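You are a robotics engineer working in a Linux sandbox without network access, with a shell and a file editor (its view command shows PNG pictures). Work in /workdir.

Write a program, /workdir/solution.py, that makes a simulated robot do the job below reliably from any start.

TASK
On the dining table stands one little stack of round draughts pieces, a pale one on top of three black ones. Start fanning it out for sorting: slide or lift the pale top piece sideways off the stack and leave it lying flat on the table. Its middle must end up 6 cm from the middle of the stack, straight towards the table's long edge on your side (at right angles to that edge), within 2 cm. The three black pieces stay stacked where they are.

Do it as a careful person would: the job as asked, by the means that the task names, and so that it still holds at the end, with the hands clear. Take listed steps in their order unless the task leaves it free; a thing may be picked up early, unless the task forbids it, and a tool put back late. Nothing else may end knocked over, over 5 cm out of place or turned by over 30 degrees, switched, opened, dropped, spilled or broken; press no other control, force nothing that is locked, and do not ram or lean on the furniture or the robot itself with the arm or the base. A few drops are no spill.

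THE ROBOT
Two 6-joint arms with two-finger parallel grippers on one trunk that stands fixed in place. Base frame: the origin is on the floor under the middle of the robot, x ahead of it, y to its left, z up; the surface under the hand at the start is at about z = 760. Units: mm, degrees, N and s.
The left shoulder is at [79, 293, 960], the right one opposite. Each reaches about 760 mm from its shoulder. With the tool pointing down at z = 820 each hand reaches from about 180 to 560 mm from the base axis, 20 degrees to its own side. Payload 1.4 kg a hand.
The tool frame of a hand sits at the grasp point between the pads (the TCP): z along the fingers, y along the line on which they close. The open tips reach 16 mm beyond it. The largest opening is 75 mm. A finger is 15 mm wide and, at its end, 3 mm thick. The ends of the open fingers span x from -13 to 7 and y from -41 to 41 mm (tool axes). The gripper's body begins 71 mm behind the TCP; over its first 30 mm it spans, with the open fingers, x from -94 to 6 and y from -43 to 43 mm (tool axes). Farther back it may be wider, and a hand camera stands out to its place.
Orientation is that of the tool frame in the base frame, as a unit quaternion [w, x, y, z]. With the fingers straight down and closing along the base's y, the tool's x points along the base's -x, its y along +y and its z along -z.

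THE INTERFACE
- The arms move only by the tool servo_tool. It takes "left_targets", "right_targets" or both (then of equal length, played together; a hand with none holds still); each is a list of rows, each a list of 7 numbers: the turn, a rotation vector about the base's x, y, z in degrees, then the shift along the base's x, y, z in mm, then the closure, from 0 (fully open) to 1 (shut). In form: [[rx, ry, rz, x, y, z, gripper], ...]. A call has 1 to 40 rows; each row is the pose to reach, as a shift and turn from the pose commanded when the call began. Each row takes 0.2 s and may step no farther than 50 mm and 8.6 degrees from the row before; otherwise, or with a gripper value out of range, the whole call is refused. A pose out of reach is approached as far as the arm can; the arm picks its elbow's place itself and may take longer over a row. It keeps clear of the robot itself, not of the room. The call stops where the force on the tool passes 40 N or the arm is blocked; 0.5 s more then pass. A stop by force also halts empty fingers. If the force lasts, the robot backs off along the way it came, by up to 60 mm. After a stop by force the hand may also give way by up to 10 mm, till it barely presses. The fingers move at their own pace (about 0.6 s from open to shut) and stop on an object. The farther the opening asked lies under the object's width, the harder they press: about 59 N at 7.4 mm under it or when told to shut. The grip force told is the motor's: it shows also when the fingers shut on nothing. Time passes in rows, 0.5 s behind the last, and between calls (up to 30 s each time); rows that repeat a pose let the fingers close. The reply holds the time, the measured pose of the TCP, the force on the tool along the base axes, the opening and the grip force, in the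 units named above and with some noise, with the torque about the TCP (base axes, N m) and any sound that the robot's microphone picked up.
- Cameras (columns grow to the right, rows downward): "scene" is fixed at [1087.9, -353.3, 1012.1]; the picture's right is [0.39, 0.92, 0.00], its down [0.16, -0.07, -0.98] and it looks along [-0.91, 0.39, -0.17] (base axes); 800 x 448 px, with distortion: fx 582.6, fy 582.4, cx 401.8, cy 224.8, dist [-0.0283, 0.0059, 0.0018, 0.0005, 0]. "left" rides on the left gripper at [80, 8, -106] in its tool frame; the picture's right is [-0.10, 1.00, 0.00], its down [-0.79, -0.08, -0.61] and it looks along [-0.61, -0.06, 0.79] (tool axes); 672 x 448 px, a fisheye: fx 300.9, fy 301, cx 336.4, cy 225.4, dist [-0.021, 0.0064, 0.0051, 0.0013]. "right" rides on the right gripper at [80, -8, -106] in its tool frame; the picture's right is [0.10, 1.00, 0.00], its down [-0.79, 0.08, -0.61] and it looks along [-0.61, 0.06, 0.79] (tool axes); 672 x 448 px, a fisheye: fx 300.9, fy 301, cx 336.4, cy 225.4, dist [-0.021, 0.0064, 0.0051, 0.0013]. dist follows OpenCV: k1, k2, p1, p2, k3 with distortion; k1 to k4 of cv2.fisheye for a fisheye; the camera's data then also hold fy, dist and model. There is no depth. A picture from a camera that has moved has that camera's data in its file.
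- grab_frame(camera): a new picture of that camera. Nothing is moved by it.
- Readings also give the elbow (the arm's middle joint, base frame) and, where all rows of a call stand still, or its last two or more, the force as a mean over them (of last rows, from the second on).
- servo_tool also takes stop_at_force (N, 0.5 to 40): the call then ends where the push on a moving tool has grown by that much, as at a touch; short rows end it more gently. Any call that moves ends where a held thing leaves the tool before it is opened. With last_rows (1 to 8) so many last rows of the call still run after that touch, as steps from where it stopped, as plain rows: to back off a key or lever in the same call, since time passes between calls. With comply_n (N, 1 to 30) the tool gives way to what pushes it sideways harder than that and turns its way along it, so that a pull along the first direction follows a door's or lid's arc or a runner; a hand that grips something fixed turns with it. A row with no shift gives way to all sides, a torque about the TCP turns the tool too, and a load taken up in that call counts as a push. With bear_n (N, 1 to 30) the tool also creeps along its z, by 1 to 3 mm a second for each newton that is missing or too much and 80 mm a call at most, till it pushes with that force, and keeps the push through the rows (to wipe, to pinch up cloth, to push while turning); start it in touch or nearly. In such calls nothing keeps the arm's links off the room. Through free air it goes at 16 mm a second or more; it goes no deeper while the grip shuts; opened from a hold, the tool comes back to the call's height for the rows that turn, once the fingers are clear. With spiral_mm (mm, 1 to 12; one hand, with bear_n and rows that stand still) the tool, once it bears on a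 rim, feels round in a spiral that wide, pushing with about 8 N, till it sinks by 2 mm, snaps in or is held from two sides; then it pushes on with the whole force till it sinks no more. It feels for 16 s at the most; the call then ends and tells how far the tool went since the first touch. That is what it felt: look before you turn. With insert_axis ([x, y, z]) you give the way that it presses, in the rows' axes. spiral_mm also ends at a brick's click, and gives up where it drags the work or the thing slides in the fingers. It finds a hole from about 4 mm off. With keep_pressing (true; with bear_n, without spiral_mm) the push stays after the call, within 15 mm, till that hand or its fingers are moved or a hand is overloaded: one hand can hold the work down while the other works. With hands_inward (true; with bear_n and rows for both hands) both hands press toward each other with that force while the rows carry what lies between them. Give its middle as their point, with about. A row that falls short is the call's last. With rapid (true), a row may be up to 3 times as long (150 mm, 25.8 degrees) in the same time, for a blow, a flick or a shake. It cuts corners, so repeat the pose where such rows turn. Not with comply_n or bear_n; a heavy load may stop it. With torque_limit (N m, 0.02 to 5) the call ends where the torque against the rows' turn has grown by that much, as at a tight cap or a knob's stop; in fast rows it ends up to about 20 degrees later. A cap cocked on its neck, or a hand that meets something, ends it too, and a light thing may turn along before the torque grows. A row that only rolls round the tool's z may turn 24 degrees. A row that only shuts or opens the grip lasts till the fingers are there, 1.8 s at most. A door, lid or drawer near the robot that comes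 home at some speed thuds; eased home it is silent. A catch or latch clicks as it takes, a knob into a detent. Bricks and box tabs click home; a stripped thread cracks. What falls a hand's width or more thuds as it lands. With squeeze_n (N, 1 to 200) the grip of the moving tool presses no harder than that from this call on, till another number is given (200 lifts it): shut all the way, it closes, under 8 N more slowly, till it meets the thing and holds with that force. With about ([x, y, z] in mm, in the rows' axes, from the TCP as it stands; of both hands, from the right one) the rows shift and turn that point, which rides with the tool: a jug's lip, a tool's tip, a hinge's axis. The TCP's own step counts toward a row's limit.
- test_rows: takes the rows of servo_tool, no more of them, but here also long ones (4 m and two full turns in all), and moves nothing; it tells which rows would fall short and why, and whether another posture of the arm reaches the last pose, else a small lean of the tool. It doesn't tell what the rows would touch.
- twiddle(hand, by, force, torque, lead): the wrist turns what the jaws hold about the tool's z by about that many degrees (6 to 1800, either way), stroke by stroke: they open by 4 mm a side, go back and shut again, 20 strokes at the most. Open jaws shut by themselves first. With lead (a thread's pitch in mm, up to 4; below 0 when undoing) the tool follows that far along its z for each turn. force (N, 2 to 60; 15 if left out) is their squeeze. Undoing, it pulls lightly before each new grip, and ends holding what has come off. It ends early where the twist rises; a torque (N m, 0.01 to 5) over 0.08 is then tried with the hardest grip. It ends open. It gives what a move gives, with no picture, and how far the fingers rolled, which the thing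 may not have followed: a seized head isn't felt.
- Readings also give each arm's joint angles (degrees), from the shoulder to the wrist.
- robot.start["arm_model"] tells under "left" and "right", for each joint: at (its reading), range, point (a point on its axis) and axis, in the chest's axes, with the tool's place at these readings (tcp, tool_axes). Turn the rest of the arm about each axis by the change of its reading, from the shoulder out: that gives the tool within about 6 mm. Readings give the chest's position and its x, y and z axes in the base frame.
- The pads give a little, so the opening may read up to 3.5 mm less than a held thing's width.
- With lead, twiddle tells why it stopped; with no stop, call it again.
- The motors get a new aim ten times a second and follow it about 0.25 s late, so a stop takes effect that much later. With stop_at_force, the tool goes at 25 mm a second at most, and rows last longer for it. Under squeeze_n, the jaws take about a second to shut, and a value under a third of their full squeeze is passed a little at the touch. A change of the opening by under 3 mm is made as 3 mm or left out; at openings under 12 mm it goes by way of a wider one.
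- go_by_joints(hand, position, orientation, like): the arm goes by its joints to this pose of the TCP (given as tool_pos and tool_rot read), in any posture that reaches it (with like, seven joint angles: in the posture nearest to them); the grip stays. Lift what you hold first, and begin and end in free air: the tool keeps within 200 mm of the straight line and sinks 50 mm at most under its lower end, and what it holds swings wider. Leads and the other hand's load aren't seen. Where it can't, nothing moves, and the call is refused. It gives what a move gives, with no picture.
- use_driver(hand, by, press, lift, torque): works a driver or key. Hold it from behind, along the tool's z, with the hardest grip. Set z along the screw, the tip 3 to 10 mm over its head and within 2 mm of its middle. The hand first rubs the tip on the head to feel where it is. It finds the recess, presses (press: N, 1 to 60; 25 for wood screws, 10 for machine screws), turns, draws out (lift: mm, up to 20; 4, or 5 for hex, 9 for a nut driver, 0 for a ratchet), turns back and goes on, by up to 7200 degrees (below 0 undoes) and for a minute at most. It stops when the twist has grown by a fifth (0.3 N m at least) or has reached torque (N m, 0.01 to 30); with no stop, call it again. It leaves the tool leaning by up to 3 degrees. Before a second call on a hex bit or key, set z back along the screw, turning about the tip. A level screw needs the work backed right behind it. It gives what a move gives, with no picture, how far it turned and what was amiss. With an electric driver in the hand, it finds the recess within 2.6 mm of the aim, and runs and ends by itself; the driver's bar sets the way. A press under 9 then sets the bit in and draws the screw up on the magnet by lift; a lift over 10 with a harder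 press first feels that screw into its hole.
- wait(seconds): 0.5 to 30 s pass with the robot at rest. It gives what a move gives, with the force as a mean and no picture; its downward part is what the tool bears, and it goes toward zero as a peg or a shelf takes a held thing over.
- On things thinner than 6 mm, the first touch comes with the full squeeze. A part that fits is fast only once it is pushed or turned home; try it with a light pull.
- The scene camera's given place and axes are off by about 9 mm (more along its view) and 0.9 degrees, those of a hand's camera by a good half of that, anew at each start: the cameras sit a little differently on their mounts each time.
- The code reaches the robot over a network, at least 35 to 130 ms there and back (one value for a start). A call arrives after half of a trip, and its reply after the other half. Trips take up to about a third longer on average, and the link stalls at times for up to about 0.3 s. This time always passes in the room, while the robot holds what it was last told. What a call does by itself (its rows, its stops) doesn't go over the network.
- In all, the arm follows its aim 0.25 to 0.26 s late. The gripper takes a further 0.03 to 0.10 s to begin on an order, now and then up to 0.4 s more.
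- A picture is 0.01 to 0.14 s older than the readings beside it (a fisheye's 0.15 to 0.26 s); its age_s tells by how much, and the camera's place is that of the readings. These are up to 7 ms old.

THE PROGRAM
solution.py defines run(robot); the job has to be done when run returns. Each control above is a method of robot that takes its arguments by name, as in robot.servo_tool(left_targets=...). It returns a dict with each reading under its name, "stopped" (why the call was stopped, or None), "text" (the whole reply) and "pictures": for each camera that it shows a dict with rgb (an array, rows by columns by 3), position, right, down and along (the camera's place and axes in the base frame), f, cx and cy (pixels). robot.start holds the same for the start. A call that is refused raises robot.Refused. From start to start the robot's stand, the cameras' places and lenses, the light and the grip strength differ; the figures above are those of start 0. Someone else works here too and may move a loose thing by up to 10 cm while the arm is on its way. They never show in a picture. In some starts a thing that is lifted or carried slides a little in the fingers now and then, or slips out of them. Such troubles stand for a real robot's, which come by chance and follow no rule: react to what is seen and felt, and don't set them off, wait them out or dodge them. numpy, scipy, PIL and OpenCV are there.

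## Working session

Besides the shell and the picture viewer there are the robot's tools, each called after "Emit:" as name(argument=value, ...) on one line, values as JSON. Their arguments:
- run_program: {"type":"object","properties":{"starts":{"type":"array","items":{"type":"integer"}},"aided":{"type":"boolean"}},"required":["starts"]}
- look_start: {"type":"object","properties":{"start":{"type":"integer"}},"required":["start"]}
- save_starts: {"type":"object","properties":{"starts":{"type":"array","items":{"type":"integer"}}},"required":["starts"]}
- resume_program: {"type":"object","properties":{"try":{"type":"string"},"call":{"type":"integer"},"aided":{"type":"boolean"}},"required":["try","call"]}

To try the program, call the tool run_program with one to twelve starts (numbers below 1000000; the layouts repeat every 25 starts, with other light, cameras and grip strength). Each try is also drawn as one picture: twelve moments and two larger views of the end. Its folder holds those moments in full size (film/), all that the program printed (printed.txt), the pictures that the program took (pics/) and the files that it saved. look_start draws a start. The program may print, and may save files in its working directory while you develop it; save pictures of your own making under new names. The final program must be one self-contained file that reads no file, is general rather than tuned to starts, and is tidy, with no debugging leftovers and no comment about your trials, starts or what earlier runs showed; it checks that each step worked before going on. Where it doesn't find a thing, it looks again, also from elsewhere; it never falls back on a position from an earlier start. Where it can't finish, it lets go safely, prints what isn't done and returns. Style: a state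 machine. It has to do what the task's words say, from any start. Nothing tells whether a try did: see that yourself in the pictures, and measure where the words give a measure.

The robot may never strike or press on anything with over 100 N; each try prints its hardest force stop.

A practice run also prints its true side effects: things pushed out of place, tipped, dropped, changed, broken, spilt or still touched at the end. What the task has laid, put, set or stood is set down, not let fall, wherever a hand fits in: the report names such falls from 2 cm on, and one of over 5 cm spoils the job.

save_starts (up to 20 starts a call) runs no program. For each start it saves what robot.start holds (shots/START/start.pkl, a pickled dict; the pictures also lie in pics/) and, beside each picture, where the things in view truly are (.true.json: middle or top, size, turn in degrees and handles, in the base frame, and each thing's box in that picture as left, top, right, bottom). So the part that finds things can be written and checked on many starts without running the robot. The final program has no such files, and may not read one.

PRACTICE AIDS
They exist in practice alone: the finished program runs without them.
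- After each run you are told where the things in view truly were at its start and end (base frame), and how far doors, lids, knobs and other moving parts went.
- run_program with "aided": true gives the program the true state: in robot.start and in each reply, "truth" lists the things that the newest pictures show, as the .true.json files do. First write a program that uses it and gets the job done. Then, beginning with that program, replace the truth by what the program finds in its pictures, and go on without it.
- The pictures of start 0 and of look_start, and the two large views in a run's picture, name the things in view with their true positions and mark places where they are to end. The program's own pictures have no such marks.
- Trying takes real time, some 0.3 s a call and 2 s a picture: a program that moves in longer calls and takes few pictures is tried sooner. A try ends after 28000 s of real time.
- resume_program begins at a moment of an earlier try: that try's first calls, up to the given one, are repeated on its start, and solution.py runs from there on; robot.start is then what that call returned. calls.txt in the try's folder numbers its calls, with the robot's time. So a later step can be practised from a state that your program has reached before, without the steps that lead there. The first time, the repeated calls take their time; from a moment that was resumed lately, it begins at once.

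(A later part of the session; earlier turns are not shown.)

```bash
cd /workdir; cat > solution.py <<'E'
import numpy as np, pickle, time
from scipy.spatial.transform import Rotation as Rot

def pose(r,h):
    q=r[h+'_tool_rot']; return np.array(r[h+'_tool_pos'],float), Rot.from_quat([*q[1:],q[0]])
def down(yaw,pitch): return Rot.from_euler('z',yaw,degrees=True)*Rot.from_euler('y',180-pitch,degrees=True)
def run(robot):
    log=[]
    r=robot.start; h='right'
    st=np.array([t for t in r['truth'] if t['name']=='pale draughts piece' and t['centre'][2]>785][0]['centre'])
    S={'r':r}
    def mv(p,R,g,step=25,hold=0,h='right',**k):
        p0,R0=pose(S['r'],h)
        d=p-p0; w=(R*R0.inv()).as_rotvec(degrees=True)
        n=int(max(1,np.ceil(np.linalg.norm(d)/step),np.ceil(np.linalg.norm(w)/6)))
        rows=[[*(w*(i+1)/n),*(d*(i+1)/n),g] for i in range(n)]
        rows+=[rows[-1]]*hold
        r=robot.servo_tool(**{h+'_targets':rows},**k); S['r']=r
        log.append(('mv',r))
        return r
    def pic(tag,c=h):
        r=robot.grab_frame(camera=c); log.append((tag,S['r'],r)); return r
    mv(np.array([280,380,990.]),down(10,0),0,h='left')
    yaw=np.degrees(np.arctan2(st[1]+300,st[0]-60))
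    R=down(yaw,25)
    u=np.array([np.cos(np.radians(yaw)),np.sin(np.radians(yaw)),0])
    mv(np.array([st[0],st[1],960])-170*u,down(yaw,0),0,hold=2); pic('survey')
    for tag,back,z,g in [('look',70,910,0),('near',25,850,0),('hover',3,815,0),('grasp',3,790,0.1)]:
        p=np.array([st[0],st[1],z])-back*u-16*R.apply([0,0,1])
        mv(p,R,g,step=15); mv(p,R,g,hold=2)
        pic(tag)
    for i in range(10):
        z0=S['r']['right_tool_pos'][2]
        r=robot.servo_tool(right_targets=[[0,0,0,0,0,-3.5,0.1],[0,0,0,0,0,-7,0.1],[0,0,0,0,0,-7,0.1]]); S['r']=r; log.append(('dn',r))
        if z0-r['right_tool_pos'][2]<1.0: break
    pic('touch'); pic('touchscene','scene')
    r=robot.servo_tool(right_targets=[[0,0,0,0,0,10*i,0.1] for i in range(1,11)])
    pickle.dump(log,open('log.pkl','wb'))
E
```

```text
(no output)
```

Emit:
run_program(starts=[0,1,2,3,4,5,6,7,8,9,10,11], aided=true)

```text
start 0: the program ran to its end; ended at 25 s after 23 calls; force stops 0; side effects: none; picture: runs/006_start0/film.png
truly, at the start (base frame, mm): pale draughts piece middle [495.0, 14.0, 791.0], turned -135.0 degrees; dining table top [453.0, -42.0, 760.0], turned -135.0 degrees; dark draughts piece middle [495.0, 14.0, 782.0], turned -135.0 degrees; lighter trigger middle [303.0, 286.0, 789.0], slid to -0.0 (shut 0.0, open 4.0); long gas lighter middle [326.0, 270.0, 772.0], turned -35.0 degrees; dark draughts piece middle [495.0, 14.0, 773.0], turned -135.0 degrees; dark draughts piece middle [495.0, 14.0, 764.0], turned -135.0 degrees; three-two domino middle [136.0, 316.0, 764.0], turned -120.0 degrees; double-one domino middle [171.0, 378.0, 764.0], turned 134.0 degrees; five-one domino middle [116.0, 353.0, 764.0], turned -134.0 degrees; double-five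 domino middle [204.0, 440.0, 764.0], turned 121.0 degrees; double-blank domino middle [56.0, 286.0, 764.0], turned -11.0 degrees; two-blank domino middle [61.0, 322.0, 764.0], turned 169.0 degrees; three-one domino middle [159.0, 438.0, 764.0], turned 102.0 degrees; double-three domino middle [123.0, 411.0, 764.0], turned -85.0 degrees; six-blank domino middle [63.0, 364.0, 764.0], turned -178.0 degrees
truly, at the end (base frame, mm): pale draughts piece middle [495.0, 14.0, 791.0], turned -135.0 degrees; dining table top [453.0, -42.0, 760.0], turned -135.0 degrees; dark draughts piece middle [495.0, 14.0, 782.0], turned -135.0 degrees; dark draughts piece middle [495.0, 14.0, 773.0], turned -135.0 degrees; dark draughts piece middle [495.0, 14.0, 764.0], turned -135.0 degrees; lighter trigger middle [303.0, 286.0, 789.0], slid to -0.0 (shut 0.0, open 4.0); long gas lighter middle [326.0, 270.0, 772.0], turned -35.0 degrees; double-five domino middle [204.0, 440.0, 764.0], turned 121.0 degrees; double-one domino middle [171.0, 378.0, 764.0], turned 134.0 degrees; three-one domino middle [159.0, 438.0, 764.0], turned 102.0 degrees; pale draughts piece middle [345.0, 536.0, 776.0], turned 139.0 degrees; two-one domino middle [189.0, 504.0, 764.0], turned 116.0 degrees; three-two domino middle [136.0, 316.0, 764.0], turned -120.0 degrees; double-three domino middle [123.0, 411.0, 764.0], turned -85.0 degrees; five-one domino middle [116.0, 353.0, 764.0], turned -134.0 degrees; one-blank domino middle [150.0, 502.0, 764.0], turned 107.0 degrees
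truly, parts that move: lighter trigger slides from 0 (shut) to 4 (open) mm: -0 at the start, -0 to -0 on the way, -0 at the end

start 1: the program ran to its end; ended at 22 s after 22 calls; force stops 0; side effects: none; picture: runs/006_start1/film.png
truly, at the start (base frame, mm): pale draughts piece middle [424.0, 85.0, 791.0], turned -135.0 degrees; dining table top [382.0, 28.0, 760.0], turned -135.0 degrees; dark draughts piece middle [424.0, 85.0, 782.0], turned -135.0 degrees; dark draughts piece middle [424.0, 85.0, 773.0], turned -135.0 degrees; dark draughts piece middle [424.0, 85.0, 764.0], turned -135.0 degrees; lighter trigger middle [233.0, 357.0, 789.0], slid to -0.0 (shut 0.0, open 4.0); long gas lighter middle [256.0, 341.0, 772.0], turned -35.0 degrees; bread roll middle [661.0, -272.0, 791.0]; three-two domino middle [65.0, 387.0, 764.0], turned -120.0 degrees; double-one domino middle [100.0, 449.0, 764.0], turned 134.0 degrees; bread tray middle [742.0, -276.0, 782.0], turned -45.0 degrees; lantern wick knob middle [712.0, 108.0, 782.0], turned to 0.0 degrees (shut 0.0, open 120.0); double-five domino middle [133.0, 510.0, 764.0], turned 121.0 degrees; bread roll middle [781.0, -237.0, 791.0]; storm lantern globe middle [770.0, 148.0, 881.0], slid to -0.0 (shut 0.0, open 40.0); three-one domino middle [88.0, 509.0, 764.0], turned 102.0 degrees
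truly, at the end (base frame, mm): pale draughts piece middle [424.0, 85.0, 791.0], turned -135.0 degrees; dining table top [382.0, 28.0, 760.0], turned -135.0 degrees; dark draughts piece middle [424.0, 85.0, 782.0], turned -135.0 degrees; dark draughts piece middle [424.0, 85.0, 773.0], turned -135.0 degrees; dark draughts piece middle [424.0, 85.0, 764.0], turned -135.0 degrees; lighter trigger middle [233.0, 357.0, 789.0], slid to -0.0 (shut 0.0, open 4.0); long gas lighter middle [256.0, 341.0, 772.0], turned -35.0 degrees; double-one domino middle [100.0, 449.0, 764.0], turned 134.0 degrees; double-five domino middle [133.0, 510.0, 764.0], turned 121.0 degrees; lantern wick knob middle [712.0, 108.0, 782.0], turned to 0.0 degrees (shut 0.0, open 120.0); pale draughts piece middle [275.0, 607.0, 776.0], turned 139.0 degrees; three-two domino middle [65.0, 387.0, 764.0], turned -120.0 degrees; three-one domino middle [88.0, 509.0, 764.0], turned 102.0 degrees; two-one domino middle [118.0, 574.0, 764.0], turned 116.0 degrees; pale draughts piece middle [271.0, 659.0, 776.0], turned -146.0 degrees; pale draughts piece middle [324.0, 663.0, 776.0], turned 162.0 degrees
truly, parts that move: lighter trigger slides from 0 (shut) to 4 (open) mm: -0 at the start, -0 to -0 on the way, -0 at the end; lantern wick knob turns from 0 (shut) to 120 (open) degrees: 0 at the start, 0 to 0 on the way, 0 at the end; storm lantern globe slides from 0 (shut) to 40 (open) mm: -0 at the start, -0 to -0 on the way, -0 at the end

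start 2: the program ran to its end; ended at 25 s after 23 calls; force stops 0; side effects: none; picture: runs/006_start2/film.png
truly, at the start (base frame, mm): pale draughts piece middle [460.0, 49.0, 791.0], turned -135.0 degrees; dining table top [417.0, -7.0, 760.0], turned -135.0 degrees; dark draughts piece middle [460.0, 49.0, 782.0], turned -135.0 degrees; lighter trigger middle [268.0, 321.0, 789.0], slid to -0.0 (shut 0.0, open 4.0); long gas lighter middle [291.0, 305.0, 772.0], turned -35.0 degrees; dark draughts piece middle [460.0, 49.0, 773.0], turned -135.0 degrees; dark draughts piece middle [460.0, 49.0, 764.0], turned -135.0 degrees; double-one domino middle [136.0, 413.0, 764.0], turned 134.0 degrees; bread roll middle [696.0, -308.0, 791.0]; double-five domino middle [168.0, 475.0, 764.0], turned 121.0 degrees; three-one domino middle [124.0, 474.0, 764.0], turned 102.0 degrees
truly, at the end (base frame, mm): pale draughts piece middle [460.0, 49.0, 791.0], turned -135.0 degrees; dining table top [417.0, -7.0, 760.0], turned -135.0 degrees; dark draughts piece middle [460.0, 49.0, 782.0], turned -135.0 degrees; dark draughts piece middle [460.0, 49.0, 773.0], turned -135.0 degrees; dark draughts piece middle [460.0, 49.0, 764.0], turned -135.0 degrees; lighter trigger middle [268.0, 321.0, 789.0], slid to -0.0 (shut 0.0, open 4.0); long gas lighter middle [291.0, 305.0, 772.0], turned -35.0 degrees; double-five domino middle [168.0, 475.0, 764.0], turned 121.0 degrees; double-one domino middle [136.0, 413.0, 764.0], turned 134.0 degrees; pale draughts piece middle [310.0, 571.0, 776.0], turned 139.0 degrees; three-one domino middle [124.0, 474.0, 764.0], turned 102.0 degrees; two-one domino middle [154.0, 539.0, 764.0], turned 116.0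 degrees; lantern wick knob middle [748.0, 72.0, 782.0], turned to 0.0 degrees (shut 0.0, open 120.0); one-blank domino middle [115.0, 537.0, 764.0], turned 107.0 degrees; pale draughts piece middle [306.0, 624.0, 776.0], turned -146.0 degrees; five-four domino middle [77.0, 512.0, 764.0], turned -80.0 degrees
truly, parts that move: lighter trigger slides from 0 (shut) to 4 (open) mm: -0 at the start, -0 to -0 on the way, -0 at the end; lantern wick knob turns from 0 (shut) to 120 (open) degrees: 0 at the start, 0 to 0 on the way, 0 at the end

start 3: the program ran to its end; ended at 24 s after 22 calls; force stops 0; side effects: none; picture: runs/006_start3/film.png
truly, at the start (base frame, mm): pale draughts piece middle [495.0, 14.0, 791.0], turned -135.0 degrees; dining table top [453.0, -42.0, 760.0], turned -135.0 degrees; dark draughts piece middle [495.0, 14.0, 782.0], turned -135.0 degrees; lighter trigger middle [303.0, 286.0, 789.0], slid to -0.0 (shut 0.0, open 4.0); dark draughts piece middle [495.0, 14.0, 773.0], turned -135.0 degrees; dark draughts piece middle [495.0, 14.0, 764.0], turned -135.0 degrees; long gas lighter middle [326.0, 270.0, 772.0], turned -35.0 degrees; three-two domino middle [136.0, 316.0, 764.0], turned -120.0 degrees; double-one domino middle [171.0, 378.0, 764.0], turned 134.0 degrees; double-blank domino middle [56.0, 286.0, 764.0], turned -11.0 degrees; five-one domino middle [116.0, 353.0, 764.0], turned -134.0 degrees; two-blank domino middle [61.0, 322.0, 764.0], turned 169.0 degrees; double-five domino middle [204.0, 440.0, 764.0], turned 121.0 degrees; six-blank domino middle [63.0, 364.0, 764.0], turned -178.0 degrees; double-three domino middle [123.0, 411.0, 764.0], turned -85.0 degrees; three-one domino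 middle [159.0, 438.0, 764.0], turned 102.0 degrees
truly, at the end (base frame, mm): pale draughts piece middle [495.0, 14.0, 791.0], turned -135.0 degrees; dining table top [453.0, -42.0, 760.0], turned -135.0 degrees; dark draughts piece middle [495.0, 14.0, 782.0], turned -135.0 degrees; dark draughts piece middle [495.0, 14.0, 773.0], turned -135.0 degrees; dark draughts piece middle [495.0, 14.0, 764.0], turned -135.0 degrees; lighter trigger middle [303.0, 286.0, 789.0], slid to -0.0 (shut 0.0, open 4.0); long gas lighter middle [326.0, 270.0, 772.0], turned -35.0 degrees; double-five domino middle [204.0, 440.0, 764.0], turned 121.0 degrees; double-one domino middle [171.0, 378.0, 764.0], turned 134.0 degrees; three-one domino middle [159.0, 438.0, 764.0], turned 102.0 degrees; two-one domino middle [189.0, 504.0, 764.0], turned 116.0 degrees; pale draughts piece middle [345.0, 536.0, 776.0], turned 139.0 degrees; three-two domino middle [136.0, 316.0, 764.0], turned -120.0 degrees; five-one domino middle [116.0, 353.0, 764.0], turned -134.0 degrees; pale draughts piece middle [342.0, 589.0, 776.0], turned -146.0 degrees; six-five domino middle [73.0, 415.0, 764.0], turned -170.0 degrees
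truly, parts that move: lighter trigger slides from 0 (shut) to 4 (open) mm: -0 at the start, -0 to -0 on the way, -0 at the end; lantern wick knob turns from 0 (shut) to 120 (open) degrees: 0 at the start, 0 to 0 on the way, 0 at the end

start 4: the program ran to its end; ended at 19 s after 19 calls; force stops 0; side effects: none; picture: runs/006_start4/film.png
truly, at the start (base frame, mm): pale draughts piece middle [424.0, 85.0, 791.0], turned -135.0 degrees; dining table top [382.0, 28.0, 760.0], turned -135.0 degrees; dark draughts piece middle [424.0, 85.0, 782.0], turned -135.0 degrees; lighter trigger middle [233.0, 357.0, 789.0], slid to -0.0 (shut 0.0, open 4.0); dark draughts piece middle [424.0, 85.0, 773.0], turned -135.0 degrees; long gas lighter middle [256.0, 341.0, 772.0], turned -35.0 degrees; dark draughts piece middle [424.0, 85.0, 764.0], turned -135.0 degrees; tall candle middle [594.0, 566.0, 880.0], turned -135.0 degrees; double-one domino middle [100.0, 449.0, 764.0], turned 134.0 degrees; double-five domino middle [133.0, 510.0, 764.0], turned 121.0 degrees; short candle middle [700.0, 460.0, 845.0], turned -135.0 degrees; pale draughts piece middle [274.0, 607.0, 776.0], turned 139.0 degrees; lantern wick knob middle [712.0, 108.0, 782.0], turned to 0.0 degrees (shut 0.0, open 120.0); tall brass candlestick middle [594.0, 566.0, 791.0], turned -135.0 degrees; storm lantern globe middle [770.0, 148.0, 881.0], slid to -0.0 (shut 0.0, open 40.0); short brass candlestick middle [700.0, 460.0, 791.0], turned -135.0 degrees
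truly, at the end (base frame, mm): pale draughts piece middle [424.0, 85.0, 791.0], turned -135.0 degrees; dining table top [382.0, 28.0, 760.0], turned -135.0 degrees; dark draughts piece middle [424.0, 85.0, 782.0], turned -135.0 degrees; dark draughts piece middle [424.0, 85.0, 773.0], turned -135.0 degrees; dark draughts piece middle [424.0, 85.0, 764.0], turned -135.0 degrees; lighter trigger middle [233.0, 357.0, 789.0], slid to -0.0 (shut 0.0, open 4.0); long gas lighter middle [256.0, 341.0, 772.0], turned -35.0 degrees; double-one domino middle [100.0, 449.0, 764.0], turned 134.0 degrees; double-five domino middle [133.0, 510.0, 764.0], turned 121.0 degrees; pale draughts piece middle [274.0, 607.0, 776.0], turned 139.0 degrees; lantern wick knob middle [712.0, 108.0, 782.0], turned to 0.0 degrees (shut 0.0, open 120.0); three-one domino middle [88.0, 509.0, 764.0], turned 102.0 degrees; double-three domino middle [53.0, 482.0, 764.0], turned -85.0 degrees; two-one domino middle [118.0, 574.0, 764.0], turned 116.0 degrees; pale draughts piece middle [271.0, 659.0, 776.0], turned -146.0 degrees; pale draughts piece middle [324.0, 663.0, 776.0], turned 162.0 degrees
truly, parts that move: lighter trigger slides from 0 (shut) to 4 (open) mm: -0 at the start, -0 to -0 on the way, -0 at the end; lantern wick knob turns from 0 (shut) to 120 (open) degrees: 0 at the start, 0 to 0 on the way, 0 at the end; storm lantern globe slides from 0 (shut) to 40 (open) mm: -0 at the start, -0 to -0 on the way, -0 at the end

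start 5: the program ran to its end; ended at 26 s after 23 calls; force stops 0; side effects: none; picture: runs/006_start5/film.png
truly, at the start (base frame, mm): pale draughts piece middle [460.0, 49.0, 791.0], turned -135.0 degrees; dining table top [417.0, -7.0, 760.0], turned -135.0 degrees; dark draughts piece middle [460.0, 49.0, 782.0], turned -135.0 degrees; dark draughts piece middle [460.0, 49.0, 773.0], turned -135.0 degrees; dark draughts piece middle [460.0, 49.0, 764.0], turned -135.0 degrees; lighter trigger middle [268.0, 321.0, 789.0], slid to -0.0 (shut 0.0, open 4.0); long gas lighter middle [291.0, 305.0, 772.0], turned -35.0 degrees; three-two domino middle [100.0, 351.0, 764.0], turned -120.0 degrees; bread roll middle [696.0, -308.0, 791.0]; double-one domino middle [136.0, 413.0, 764.0], turned 134.0 degrees; lantern wick knob middle [748.0, 72.0, 782.0], turned to 0.0 degrees (shut 0.0, open 120.0); five-one domino middle [81.0, 388.0, 764.0], turned -134.0 degrees; double-five domino middle [168.0, 475.0, 764.0], turned 121.0 degrees; storm lantern globe middle [806.0, 113.0, 881.0], slid to -0.0 (shut 0.0, open 40.0); storm lantern middle [806.0, 113.0, 924.0], turned -55.0 degrees; three-one domino middle [124.0, 474.0, 764.0], turned 102.0 degrees
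truly, at the end (base frame, mm): pale draughts piece middle [460.0, 49.0, 791.0], turned -135.0 degrees; dining table top [417.0, -7.0, 760.0], turned -135.0 degrees; dark draughts piece middle [460.0, 49.0, 782.0], turned -135.0 degrees; dark draughts piece middle [460.0, 49.0, 773.0], turned -135.0 degrees; dark draughts piece middle [460.0, 49.0, 764.0], turned -135.0 degrees; lighter trigger middle [268.0, 321.0, 789.0], slid to -0.0 (shut 0.0, open 4.0); long gas lighter middle [291.0, 305.0, 772.0], turned -35.0 degrees; double-five domino middle [168.0, 475.0, 764.0], turned 121.0 degrees; double-one domino middle [136.0, 413.0, 764.0], turned 134.0 degrees; pale draughts piece middle [310.0, 571.0, 776.0], turned 139.0 degrees; three-one domino middle [124.0, 474.0, 764.0], turned 102.0 degrees; double-three domino middle [88.0, 446.0, 764.0], turned -85.0 degrees; two-one domino middle [154.0, 539.0, 764.0], turned 116.0 degrees; lantern wick knob middle [748.0, 72.0, 782.0], turned to 0.0 degrees (shut 0.0, open 120.0); one-blank domino middle [115.0, 537.0, 764.0], turned 107.0 degrees; pale draughts piece middle [306.0, 624.0, 776.0], turned -146.0 degrees
truly, parts that move: lighter trigger slides from 0 (shut) to 4 (open) mm: -0 at the start, -0 to -0 on the way, -0 at the end; lantern wick knob turns from 0 (shut) to 120 (open) degrees: 0 at the start, 0 to 0 on the way, 0 at the end; storm lantern globe slides from 0 (shut) to 40 (open) mm: -0 at the start, -0 to -0 on the way, -0 at the end

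start 6: the program ran to its end; ended at 22 s after 21 calls; force stops 0; side effects: none; picture: runs/006_start6/film.png
truly, at the start (base frame, mm): pale draughts piece middle [495.0, 14.0, 791.0], turned -135.0 degrees; dining table top [453.0, -42.0, 760.0], turned -135.0 degrees; dark draughts piece middle [495.0, 14.0, 782.0], turned -135.0 degrees; lighter trigger middle [303.0, 286.0, 789.0], slid to -0.0 (shut 0.0, open 4.0); dark draughts piece middle [495.0, 14.0, 773.0], turned -135.0 degrees; dark draughts piece middle [495.0, 14.0, 764.0], turned -135.0 degrees; long gas lighter middle [326.0, 270.0, 772.0], turned -35.0 degrees; three-two domino middle [136.0, 316.0, 764.0], turned -120.0 degrees; double-one domino middle [171.0, 378.0, 764.0], turned 134.0 degrees; five-one domino middle [116.0, 353.0, 764.0], turned -134.0 degrees; double-five domino middle [204.0, 440.0, 764.0], turned 121.0 degrees; three-one domino middle [159.0, 438.0, 764.0], turned 102.0 degrees; double-three domino middle [123.0, 411.0, 764.0], turned -85.0 degrees; pale draughts piece middle [345.0, 536.0, 776.0], turned 139.0 degrees; lantern wick knob middle [783.0, 37.0, 782.0], turned to 0.0 degrees (shut 0.0, open 120.0); two-one domino middle [189.0, 504.0, 764.0], turned 116.0 degrees
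truly, at the end (base frame, mm): pale draughts piece middle [495.0, 14.0, 791.0], turned -135.0 degrees; dining table top [453.0, -42.0, 760.0], turned -135.0 degrees; dark draughts piece middle [495.0, 14.0, 782.0], turned -135.0 degrees; dark draughts piece middle [495.0, 14.0, 773.0], turned -135.0 degrees; dark draughts piece middle [495.0, 14.0, 764.0], turned -135.0 degrees; lighter trigger middle [303.0, 286.0, 789.0], slid to -0.0 (shut 0.0, open 4.0); long gas lighter middle [326.0, 270.0, 772.0], turned -35.0 degrees; double-five domino middle [204.0, 440.0, 764.0], turned 121.0 degrees; double-one domino middle [171.0, 378.0, 764.0], turned 134.0 degrees; three-one domino middle [159.0, 438.0, 764.0], turned 102.0 degrees; three-two domino middle [136.0, 316.0, 764.0], turned -120.0 degrees; two-one domino middle [189.0, 504.0, 764.0], turned 116.0 degrees; pale draughts piece middle [345.0, 536.0, 776.0], turned 139.0 degrees; double-three domino middle [123.0, 411.0, 764.0], turned -85.0 degrees; five-one domino middle [116.0, 353.0, 764.0], turned -134.0 degrees; one-blank domino middle [150.0, 502.0, 764.0], turned 107.0 degrees
truly, parts that move: lighter trigger slides from 0 (shut) to 4 (open) mm: -0 at the start, -0 to -0 on the way, -0 at the end; lantern wick knob turns from 0 (shut) to 120 (open) degrees: 0 at the start, 0 to 0 on the way, 0 at the end

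start 7: the program ran to its end; ended at 24 s after 23 calls; force stops 0; side effects: none; picture: runs/006_start7/film.png
truly, at the start (base frame, mm): pale draughts piece middle [424.0, 85.0, 791.0], turned -135.0 degrees; dining table top [382.0, 28.0, 760.0], turned -135.0 degrees; dark draughts piece middle [424.0, 85.0, 782.0], turned -135.0 degrees; dark draughts piece middle [424.0, 85.0, 773.0], turned -135.0 degrees; dark draughts piece middle [424.0, 85.0, 764.0], turned -135.0 degrees; lighter trigger middle [233.0, 357.0, 789.0], slid to -0.0 (shut 0.0, open 4.0); long gas lighter middle [256.0, 341.0, 772.0], turned -35.0 degrees; double-one domino middle [100.0, 449.0, 764.0], turned 134.0 degrees; lantern wick knob middle [712.0, 108.0, 782.0], turned to 0.0 degrees (shut 0.0, open 120.0); bread roll middle [661.0, -272.0, 791.0]; double-five domino middle [133.0, 510.0, 764.0], turned 121.0 degrees; storm lantern globe middle [770.0, 148.0, 881.0], slid to -0.0 (shut 0.0, open 40.0); storm lantern middle [771.0, 148.0, 924.0], turned -55.0 degrees
truly, at the end (base frame, mm): pale draughts piece middle [424.0, 85.0, 791.0], turned -135.0 degrees; dining table top [382.0, 28.0, 760.0], turned -135.0 degrees; dark draughts piece middle [424.0, 85.0, 782.0], turned -135.0 degrees; dark draughts piece middle [424.0, 85.0, 773.0], turned -135.0 degrees; dark draughts piece middle [424.0, 85.0, 764.0], turned -135.0 degrees; lighter trigger middle [233.0, 357.0, 789.0], slid to -0.0 (shut 0.0, open 4.0); long gas lighter middle [256.0, 341.0, 772.0], turned -35.0 degrees; double-one domino middle [100.0, 449.0, 764.0], turned 134.0 degrees; double-five domino middle [133.0, 510.0, 764.0], turned 121.0 degrees; pale draughts piece middle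 [275.0, 607.0, 776.0], turned 139.0 degrees; lantern wick knob middle [712.0, 108.0, 782.0], turned to 0.0 degrees (shut 0.0, open 120.0); three-one domino middle [88.0, 509.0, 764.0], turned 102.0 degrees; two-one domino middle [118.0, 574.0, 764.0], turned 116.0 degrees; pale draughts piece middle [271.0, 659.0, 776.0], turned -146.0 degrees; pale draughts piece middle [324.0, 663.0, 776.0], turned 162.0 degrees; one-blank domino middle [79.0, 573.0, 764.0], turned 107.0 degrees
truly, parts that move: lighter trigger slides from 0 (shut) to 4 (open) mm: -0 at the start, -0 to -0 on the way, -0 at the end; lantern wick knob turns from 0 (shut) to 120 (open) degrees: 0 at the start, 0 to 0 on the way, 0 at the end; storm lantern globe slides from 0 (shut) to 40 (open) mm: -0 at the start, -0 to -0 on the way, -0 at the end

start 8: the program ran to its end; ended at 27 s after 24 calls; force stops 0; side effects: none; picture: runs/006_start8/film.png
truly, at the start (base frame, mm): pale draughts piece middle [460.0, 49.0, 791.0], turned -135.0 degrees; dining table top [417.0, -7.0, 760.0], turned -135.0 degrees; dark draughts piece middle [460.0, 49.0, 782.0], turned -135.0 degrees; lighter trigger middle [268.0, 321.0, 789.0], slid to -0.0 (shut 0.0, open 4.0); dark draughts piece middle [460.0, 49.0, 773.0], turned -135.0 degrees; dark draughts piece middle [460.0, 49.0, 764.0], turned -135.0 degrees; long gas lighter middle [291.0, 305.0, 772.0], turned -35.0 degrees; three-two domino middle [100.0, 351.0, 764.0], turned -120.0 degrees; double-one domino middle [136.0, 413.0, 764.0], turned 134.0 degrees; double-five domino middle [168.0, 475.0, 764.0], turned 121.0 degrees; double-three domino middle [88.0, 446.0, 764.0], turned -85.0 degrees; three-one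 domino middle [124.0, 474.0, 764.0], turned 102.0 degrees
truly, at the end (base frame, mm): pale draughts piece middle [460.0, 49.0, 791.0], turned -135.0 degrees; dining table top [417.0, -7.0, 760.0], turned -135.0 degrees; dark draughts piece middle [460.0, 49.0, 782.0], turned -135.0 degrees; dark draughts piece middle [460.0, 49.0, 773.0], turned -135.0 degrees; dark draughts piece middle [460.0, 49.0, 764.0], turned -135.0 degrees; lighter trigger middle [268.0, 321.0, 789.0], slid to -0.0 (shut 0.0, open 4.0); long gas lighter middle [291.0, 305.0, 772.0], turned -35.0 degrees; double-five domino middle [168.0, 475.0, 764.0], turned 121.0 degrees; double-one domino middle [136.0, 413.0, 764.0], turned 134.0 degrees; pale draughts piece middle [310.0, 571.0, 776.0], turned 139.0 degrees; three-one domino middle [124.0, 474.0, 764.0], turned 102.0 degrees; three-two domino middle [100.0, 351.0, 764.0], turned -120.0 degrees; double-three domino middle [88.0, 446.0, 764.0], turned -85.0 degrees; two-one domino middle [154.0, 539.0, 764.0], turned 116.0 degrees; lantern wick knob middle [748.0, 72.0, 782.0], turned to 0.0 degrees (shut 0.0, open 120.0); one-blank domino middle [115.0, 537.0, 764.0], turned 107.0 degrees
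truly, parts that move: lighter trigger slides from 0 (shut) to 4 (open) mm: -0 at the start, -0 to -0 on the way, -0 at the end; lantern wick knob turns from 0 (shut) to 120 (open) degrees: 0 at the start, 0 to 0 on the way, 0 at the end

start 9: the program ran to its end; ended at 24 s after 22 calls; force stops 0; side effects: none; picture: runs/006_start9/film.png
truly, at the start (base frame, mm): pale draughts piece middle [495.0, 14.0, 791.0], turned -135.0 degrees; dining table top [453.0, -42.0, 760.0], turned -135.0 degrees; dark draughts piece middle [495.0, 14.0, 782.0], turned -135.0 degrees; lighter trigger middle [303.0, 286.0, 789.0], slid to -0.0 (shut 0.0, open 4.0); dark draughts piece middle [495.0, 14.0, 773.0], turned -135.0 degrees; dark draughts piece middle [495.0, 14.0, 764.0], turned -135.0 degrees; long gas lighter middle [326.0, 270.0, 772.0], turned -35.0 degrees; three-two domino middle [136.0, 316.0, 764.0], turned -120.0 degrees; double-one domino middle [171.0, 378.0, 764.0], turned 134.0 degrees; five-one domino middle [116.0, 353.0, 764.0], turned -134.0 degrees; double-five domino middle [204.0, 440.0, 764.0], turned 121.0 degrees; double-three domino middle [123.0, 411.0, 764.0], turned -85.0 degrees; three-one domino middle [159.0, 438.0, 764.0], turned 102.0 degrees
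truly, at the end (base frame, mm): pale draughts piece middle [495.0, 14.0, 791.0], turned -135.0 degrees; dining table top [453.0, -42.0, 760.0], turned -135.0 degrees; dark draughts piece middle [495.0, 14.0, 782.0], turned -135.0 degrees; dark draughts piece middle [495.0, 14.0, 773.0], turned -135.0 degrees; dark draughts piece middle [495.0, 14.0, 764.0], turned -135.0 degrees; lighter trigger middle [303.0, 286.0, 789.0], slid to -0.0 (shut 0.0, open 4.0); long gas lighter middle [326.0, 270.0, 772.0], turned -35.0 degrees; double-five domino middle [204.0, 440.0, 764.0], turned 121.0 degrees; double-one domino middle [171.0, 378.0, 764.0], turned 134.0 degrees; three-one domino middle [159.0, 438.0, 764.0], turned 102.0 degrees; pale draughts piece middle [345.0, 536.0, 776.0], turned 139.0 degrees; two-one domino middle [189.0, 504.0, 764.0], turned 116.0 degrees; three-two domino middle [136.0, 316.0, 764.0], turned -120.0 degrees; double-three domino middle [123.0, 411.0, 764.0], turned -85.0 degrees; five-one domino middle [116.0, 353.0, 764.0], turned -134.0 degrees; one-blank domino middle [150.0, 502.0, 764.0], turned 107.0 degrees
truly, parts that move: lighter trigger slides from 0 (shut) to 4 (open) mm: -0 at the start, -0 to -0 on the way, -0 at the end

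start 10: the program ran to its end; ended at 25 s after 23 calls; force stops 0; side effects: none; picture: runs/006_start10/film.png
truly, at the start (base frame, mm): pale draughts piece middle [424.0, 85.0, 791.0], turned -135.0 degrees; dining table top [382.0, 28.0, 760.0], turned -135.0 degrees; dark draughts piece middle [424.0, 85.0, 782.0], turned -135.0 degrees; dark draughts piece middle [424.0, 85.0, 773.0], turned -135.0 degrees; dark draughts piece middle [424.0, 85.0, 764.0], turned -135.0 degrees; lighter trigger middle [233.0, 357.0, 789.0], slid to -0.0 (shut 0.0, open 4.0); long gas lighter middle [256.0, 341.0, 772.0], turned -35.0 degrees; double-one domino middle [100.0, 449.0, 764.0], turned 134.0 degrees; bread roll middle [661.0, -272.0, 791.0]; double-five domino middle [133.0, 510.0, 764.0], turned 121.0 degrees; lantern wick knob middle [712.0, 108.0, 782.0], turned to 0.0 degrees (shut 0.0, open 120.0); storm lantern globe middle [770.0, 148.0, 881.0], slid to -0.0 (shut 0.0, open 40.0); three-one domino middle [88.0, 509.0, 764.0], turned 102.0 degrees; double-three domino middle [53.0, 482.0, 764.0], turned -85.0 degrees
truly, at the end (base frame, mm): pale draughts piece middle [424.0, 85.0, 791.0], turned -135.0 degrees; dining table top [382.0, 28.0, 760.0], turned -135.0 degrees; dark draughts piece middle [424.0, 85.0, 782.0], turned -135.0 degrees; dark draughts piece middle [424.0, 85.0, 773.0], turned -135.0 degrees; dark draughts piece middle [424.0, 85.0, 764.0], turned -135.0 degrees; lighter trigger middle [233.0, 357.0, 789.0], slid to -0.0 (shut 0.0, open 4.0); long gas lighter middle [256.0, 341.0, 772.0], turned -35.0 degrees; double-one domino middle [100.0, 449.0, 764.0], turned 134.0 degrees; double-five domino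 middle [133.0, 510.0, 764.0], turned 121.0 degrees; pale draughts piece middle [274.0, 607.0, 776.0], turned 139.0 degrees; lantern wick knob middle [712.0, 108.0, 782.0], turned to 0.0 degrees (shut 0.0, open 120.0); three-one domino middle [88.0, 509.0, 764.0], turned 102.0 degrees; double-three domino middle [53.0, 482.0, 764.0], turned -85.0 degrees; two-one domino middle [118.0, 574.0, 764.0], turned 116.0 degrees; pale draughts piece middle [271.0, 659.0, 776.0], turned -146.0 degrees; pale draughts piece middle [324.0, 663.0, 776.0], turned 162.0 degrees
truly, parts that move: lighter trigger slides from 0 (shut) to 4 (open) mm: -0 at the start, -0 to -0 on the way, -0 at the end; lantern wick knob turns from 0 (shut) to 120 (open) degrees: 0 at the start, 0 to 0 on the way, 0 at the end; storm lantern globe slides from 0 (shut) to 40 (open) mm: -0 at the start, -0 to -0 on the way, -0 at the end

start 11: the program ran to its end; ended at 25 s after 22 calls; force stops 0; side effects: none; picture: runs/006_start11/film.png
truly, at the start (base frame, mm): pale draughts piece middle [460.0, 50.0, 791.0], turned -135.0 degrees; dining table top [417.0, -7.0, 760.0], turned -135.0 degrees; dark draughts piece middle [460.0, 50.0, 782.0], turned -135.0 degrees; dark draughts piece middle [460.0, 50.0, 773.0], turned -135.0 degrees; lighter trigger middle [268.0, 322.0, 789.0], slid to -0.0 (shut 0.0, open 4.0); dark draughts piece middle [460.0, 50.0, 764.0], turned -135.0 degrees; long gas lighter middle [291.0, 305.0, 772.0], turned -35.0 degrees; double-one domino middle [136.0, 413.0, 764.0], turned 134.0 degrees; double-five domino middle [168.0, 475.0, 764.0], turned 121.0 degrees
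truly, at the end (base frame, mm): pale draughts piece middle [460.0, 50.0, 791.0], turned -135.0 degrees; dining table top [417.0, -7.0, 760.0], turned -135.0 degrees; dark draughts piece middle [460.0, 50.0, 782.0], turned -135.0 degrees; dark draughts piece middle [460.0, 50.0, 773.0], turned -135.0 degrees; dark draughts piece middle [460.0, 50.0, 764.0], turned -135.0 degrees; lighter trigger middle [268.0, 322.0, 789.0], slid to -0.0 (shut 0.0, open 4.0); long gas lighter middle [291.0, 305.0, 772.0], turned -35.0 degrees; double-five domino middle [168.0, 475.0, 764.0], turned 121.0 degrees; double-one domino middle [136.0, 413.0, 764.0], turned 134.0 degrees; pale draughts piece middle [310.0, 571.0, 776.0], turned 139.0 degrees; two-one domino middle [154.0, 539.0, 764.0], turned 116.0 degrees; lantern wick knob middle [748.0, 72.0, 782.0], turned to 0.0 degrees (shut 0.0, open 120.0); pale draughts piece middle [306.0, 624.0, 776.0], turned -146.0 degrees; pale draughts piece middle [359.0, 628.0, 776.0], turned 162.0 degrees; storm lantern middle [806.0, 113.0, 924.0], turned -55.0 degrees; storm lantern globe middle [806.0, 113.0, 881.0], slid to -0.0 (shut 0.0, open 40.0)
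truly, parts that move: lighter trigger slides from 0 (shut) to 4 (open) mm: -0 at the start, -0 to -0 on the way, -0 at the end; lantern wick knob turns from 0 (shut) to 120 (open) degrees: 0 at the start, 0 to 0 on the way, 0 at the end; storm lantern globe slides from 0 (shut) to 40 (open) mm: -0 at the start, -0 to -0 on the way, -0 at the end
```

```bash
cd /workdir; cat > data.py <<'E'
import pickle,glob,numpy as np
def load(s,run='006'):
    L=pickle.load(open(f'runs/{run}_start{s}/log.pkl','rb'))
    return {e[0]:(e[1],e[2]) for e in L if len(e)==3}, L
def pic(e): return list(e[1]['pictures'].values())[0]
E
python3 - <<'E'
from data import *
import cv2
ims=[]
for s in range(12):
    D,L=load(s)
    print(s,[e[1]['right_tool_pos'][2] for e in L if e[0]=='dn'],[e[1]['right_wrist_force'][2] for e in L if e[0]=='dn'][-3:])
    p=pic(D['grasp'])
    ims.append(cv2.resize(p['rgb'][110:290,230:450,::-1],None,fx=2.2,fy=2.2,interpolation=cv2.INTER_CUBIC))
cv2.imwrite('v/a.png',np.vstack([np.hstack(ims[i:i+4]) for i in range(0,12,4)]))
E
```

```text
0 [797.7, 791.8, 784.3, 778.2, 777.8] [1.9, 3.0, 7.0]
1 [794.6, 790.2, 786.0, 785.5] [1.7, 2.8, 6.9]
2 [796.6, 789.9, 782.6, 781.6, 781.1] [1.0, 3.9, 6.6]
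3 [799.9, 790.6, 785.9, 785.4] [1.0, 2.9, 5.6]
4 [798.3] [0.8]
5 [797.2, 791.0, 785.1, 779.1, 778.7] [2.1, 3.1, 6.3]
6 [793.8, 788.4, 787.6] [1.4, 1.9, 4.0]
7 [798.1, 790.2, 784.0, 780.0, 779.5] [2.2, 3.3, 6.9]
8 [796.5, 789.5, 782.1, 775.0, 772.4, 772.1] [2.2, 3.8, 7.4]
9 [797.7, 790.2, 782.6, 782.1] [2.4, 2.3, 4.0]
10 [798.5, 790.5, 783.4, 779.8, 779.3] [1.5, 3.7, 6.4]
11 [794.4, 788.0, 787.0, 786.5] [2.0, 4.9, 7.9]
```

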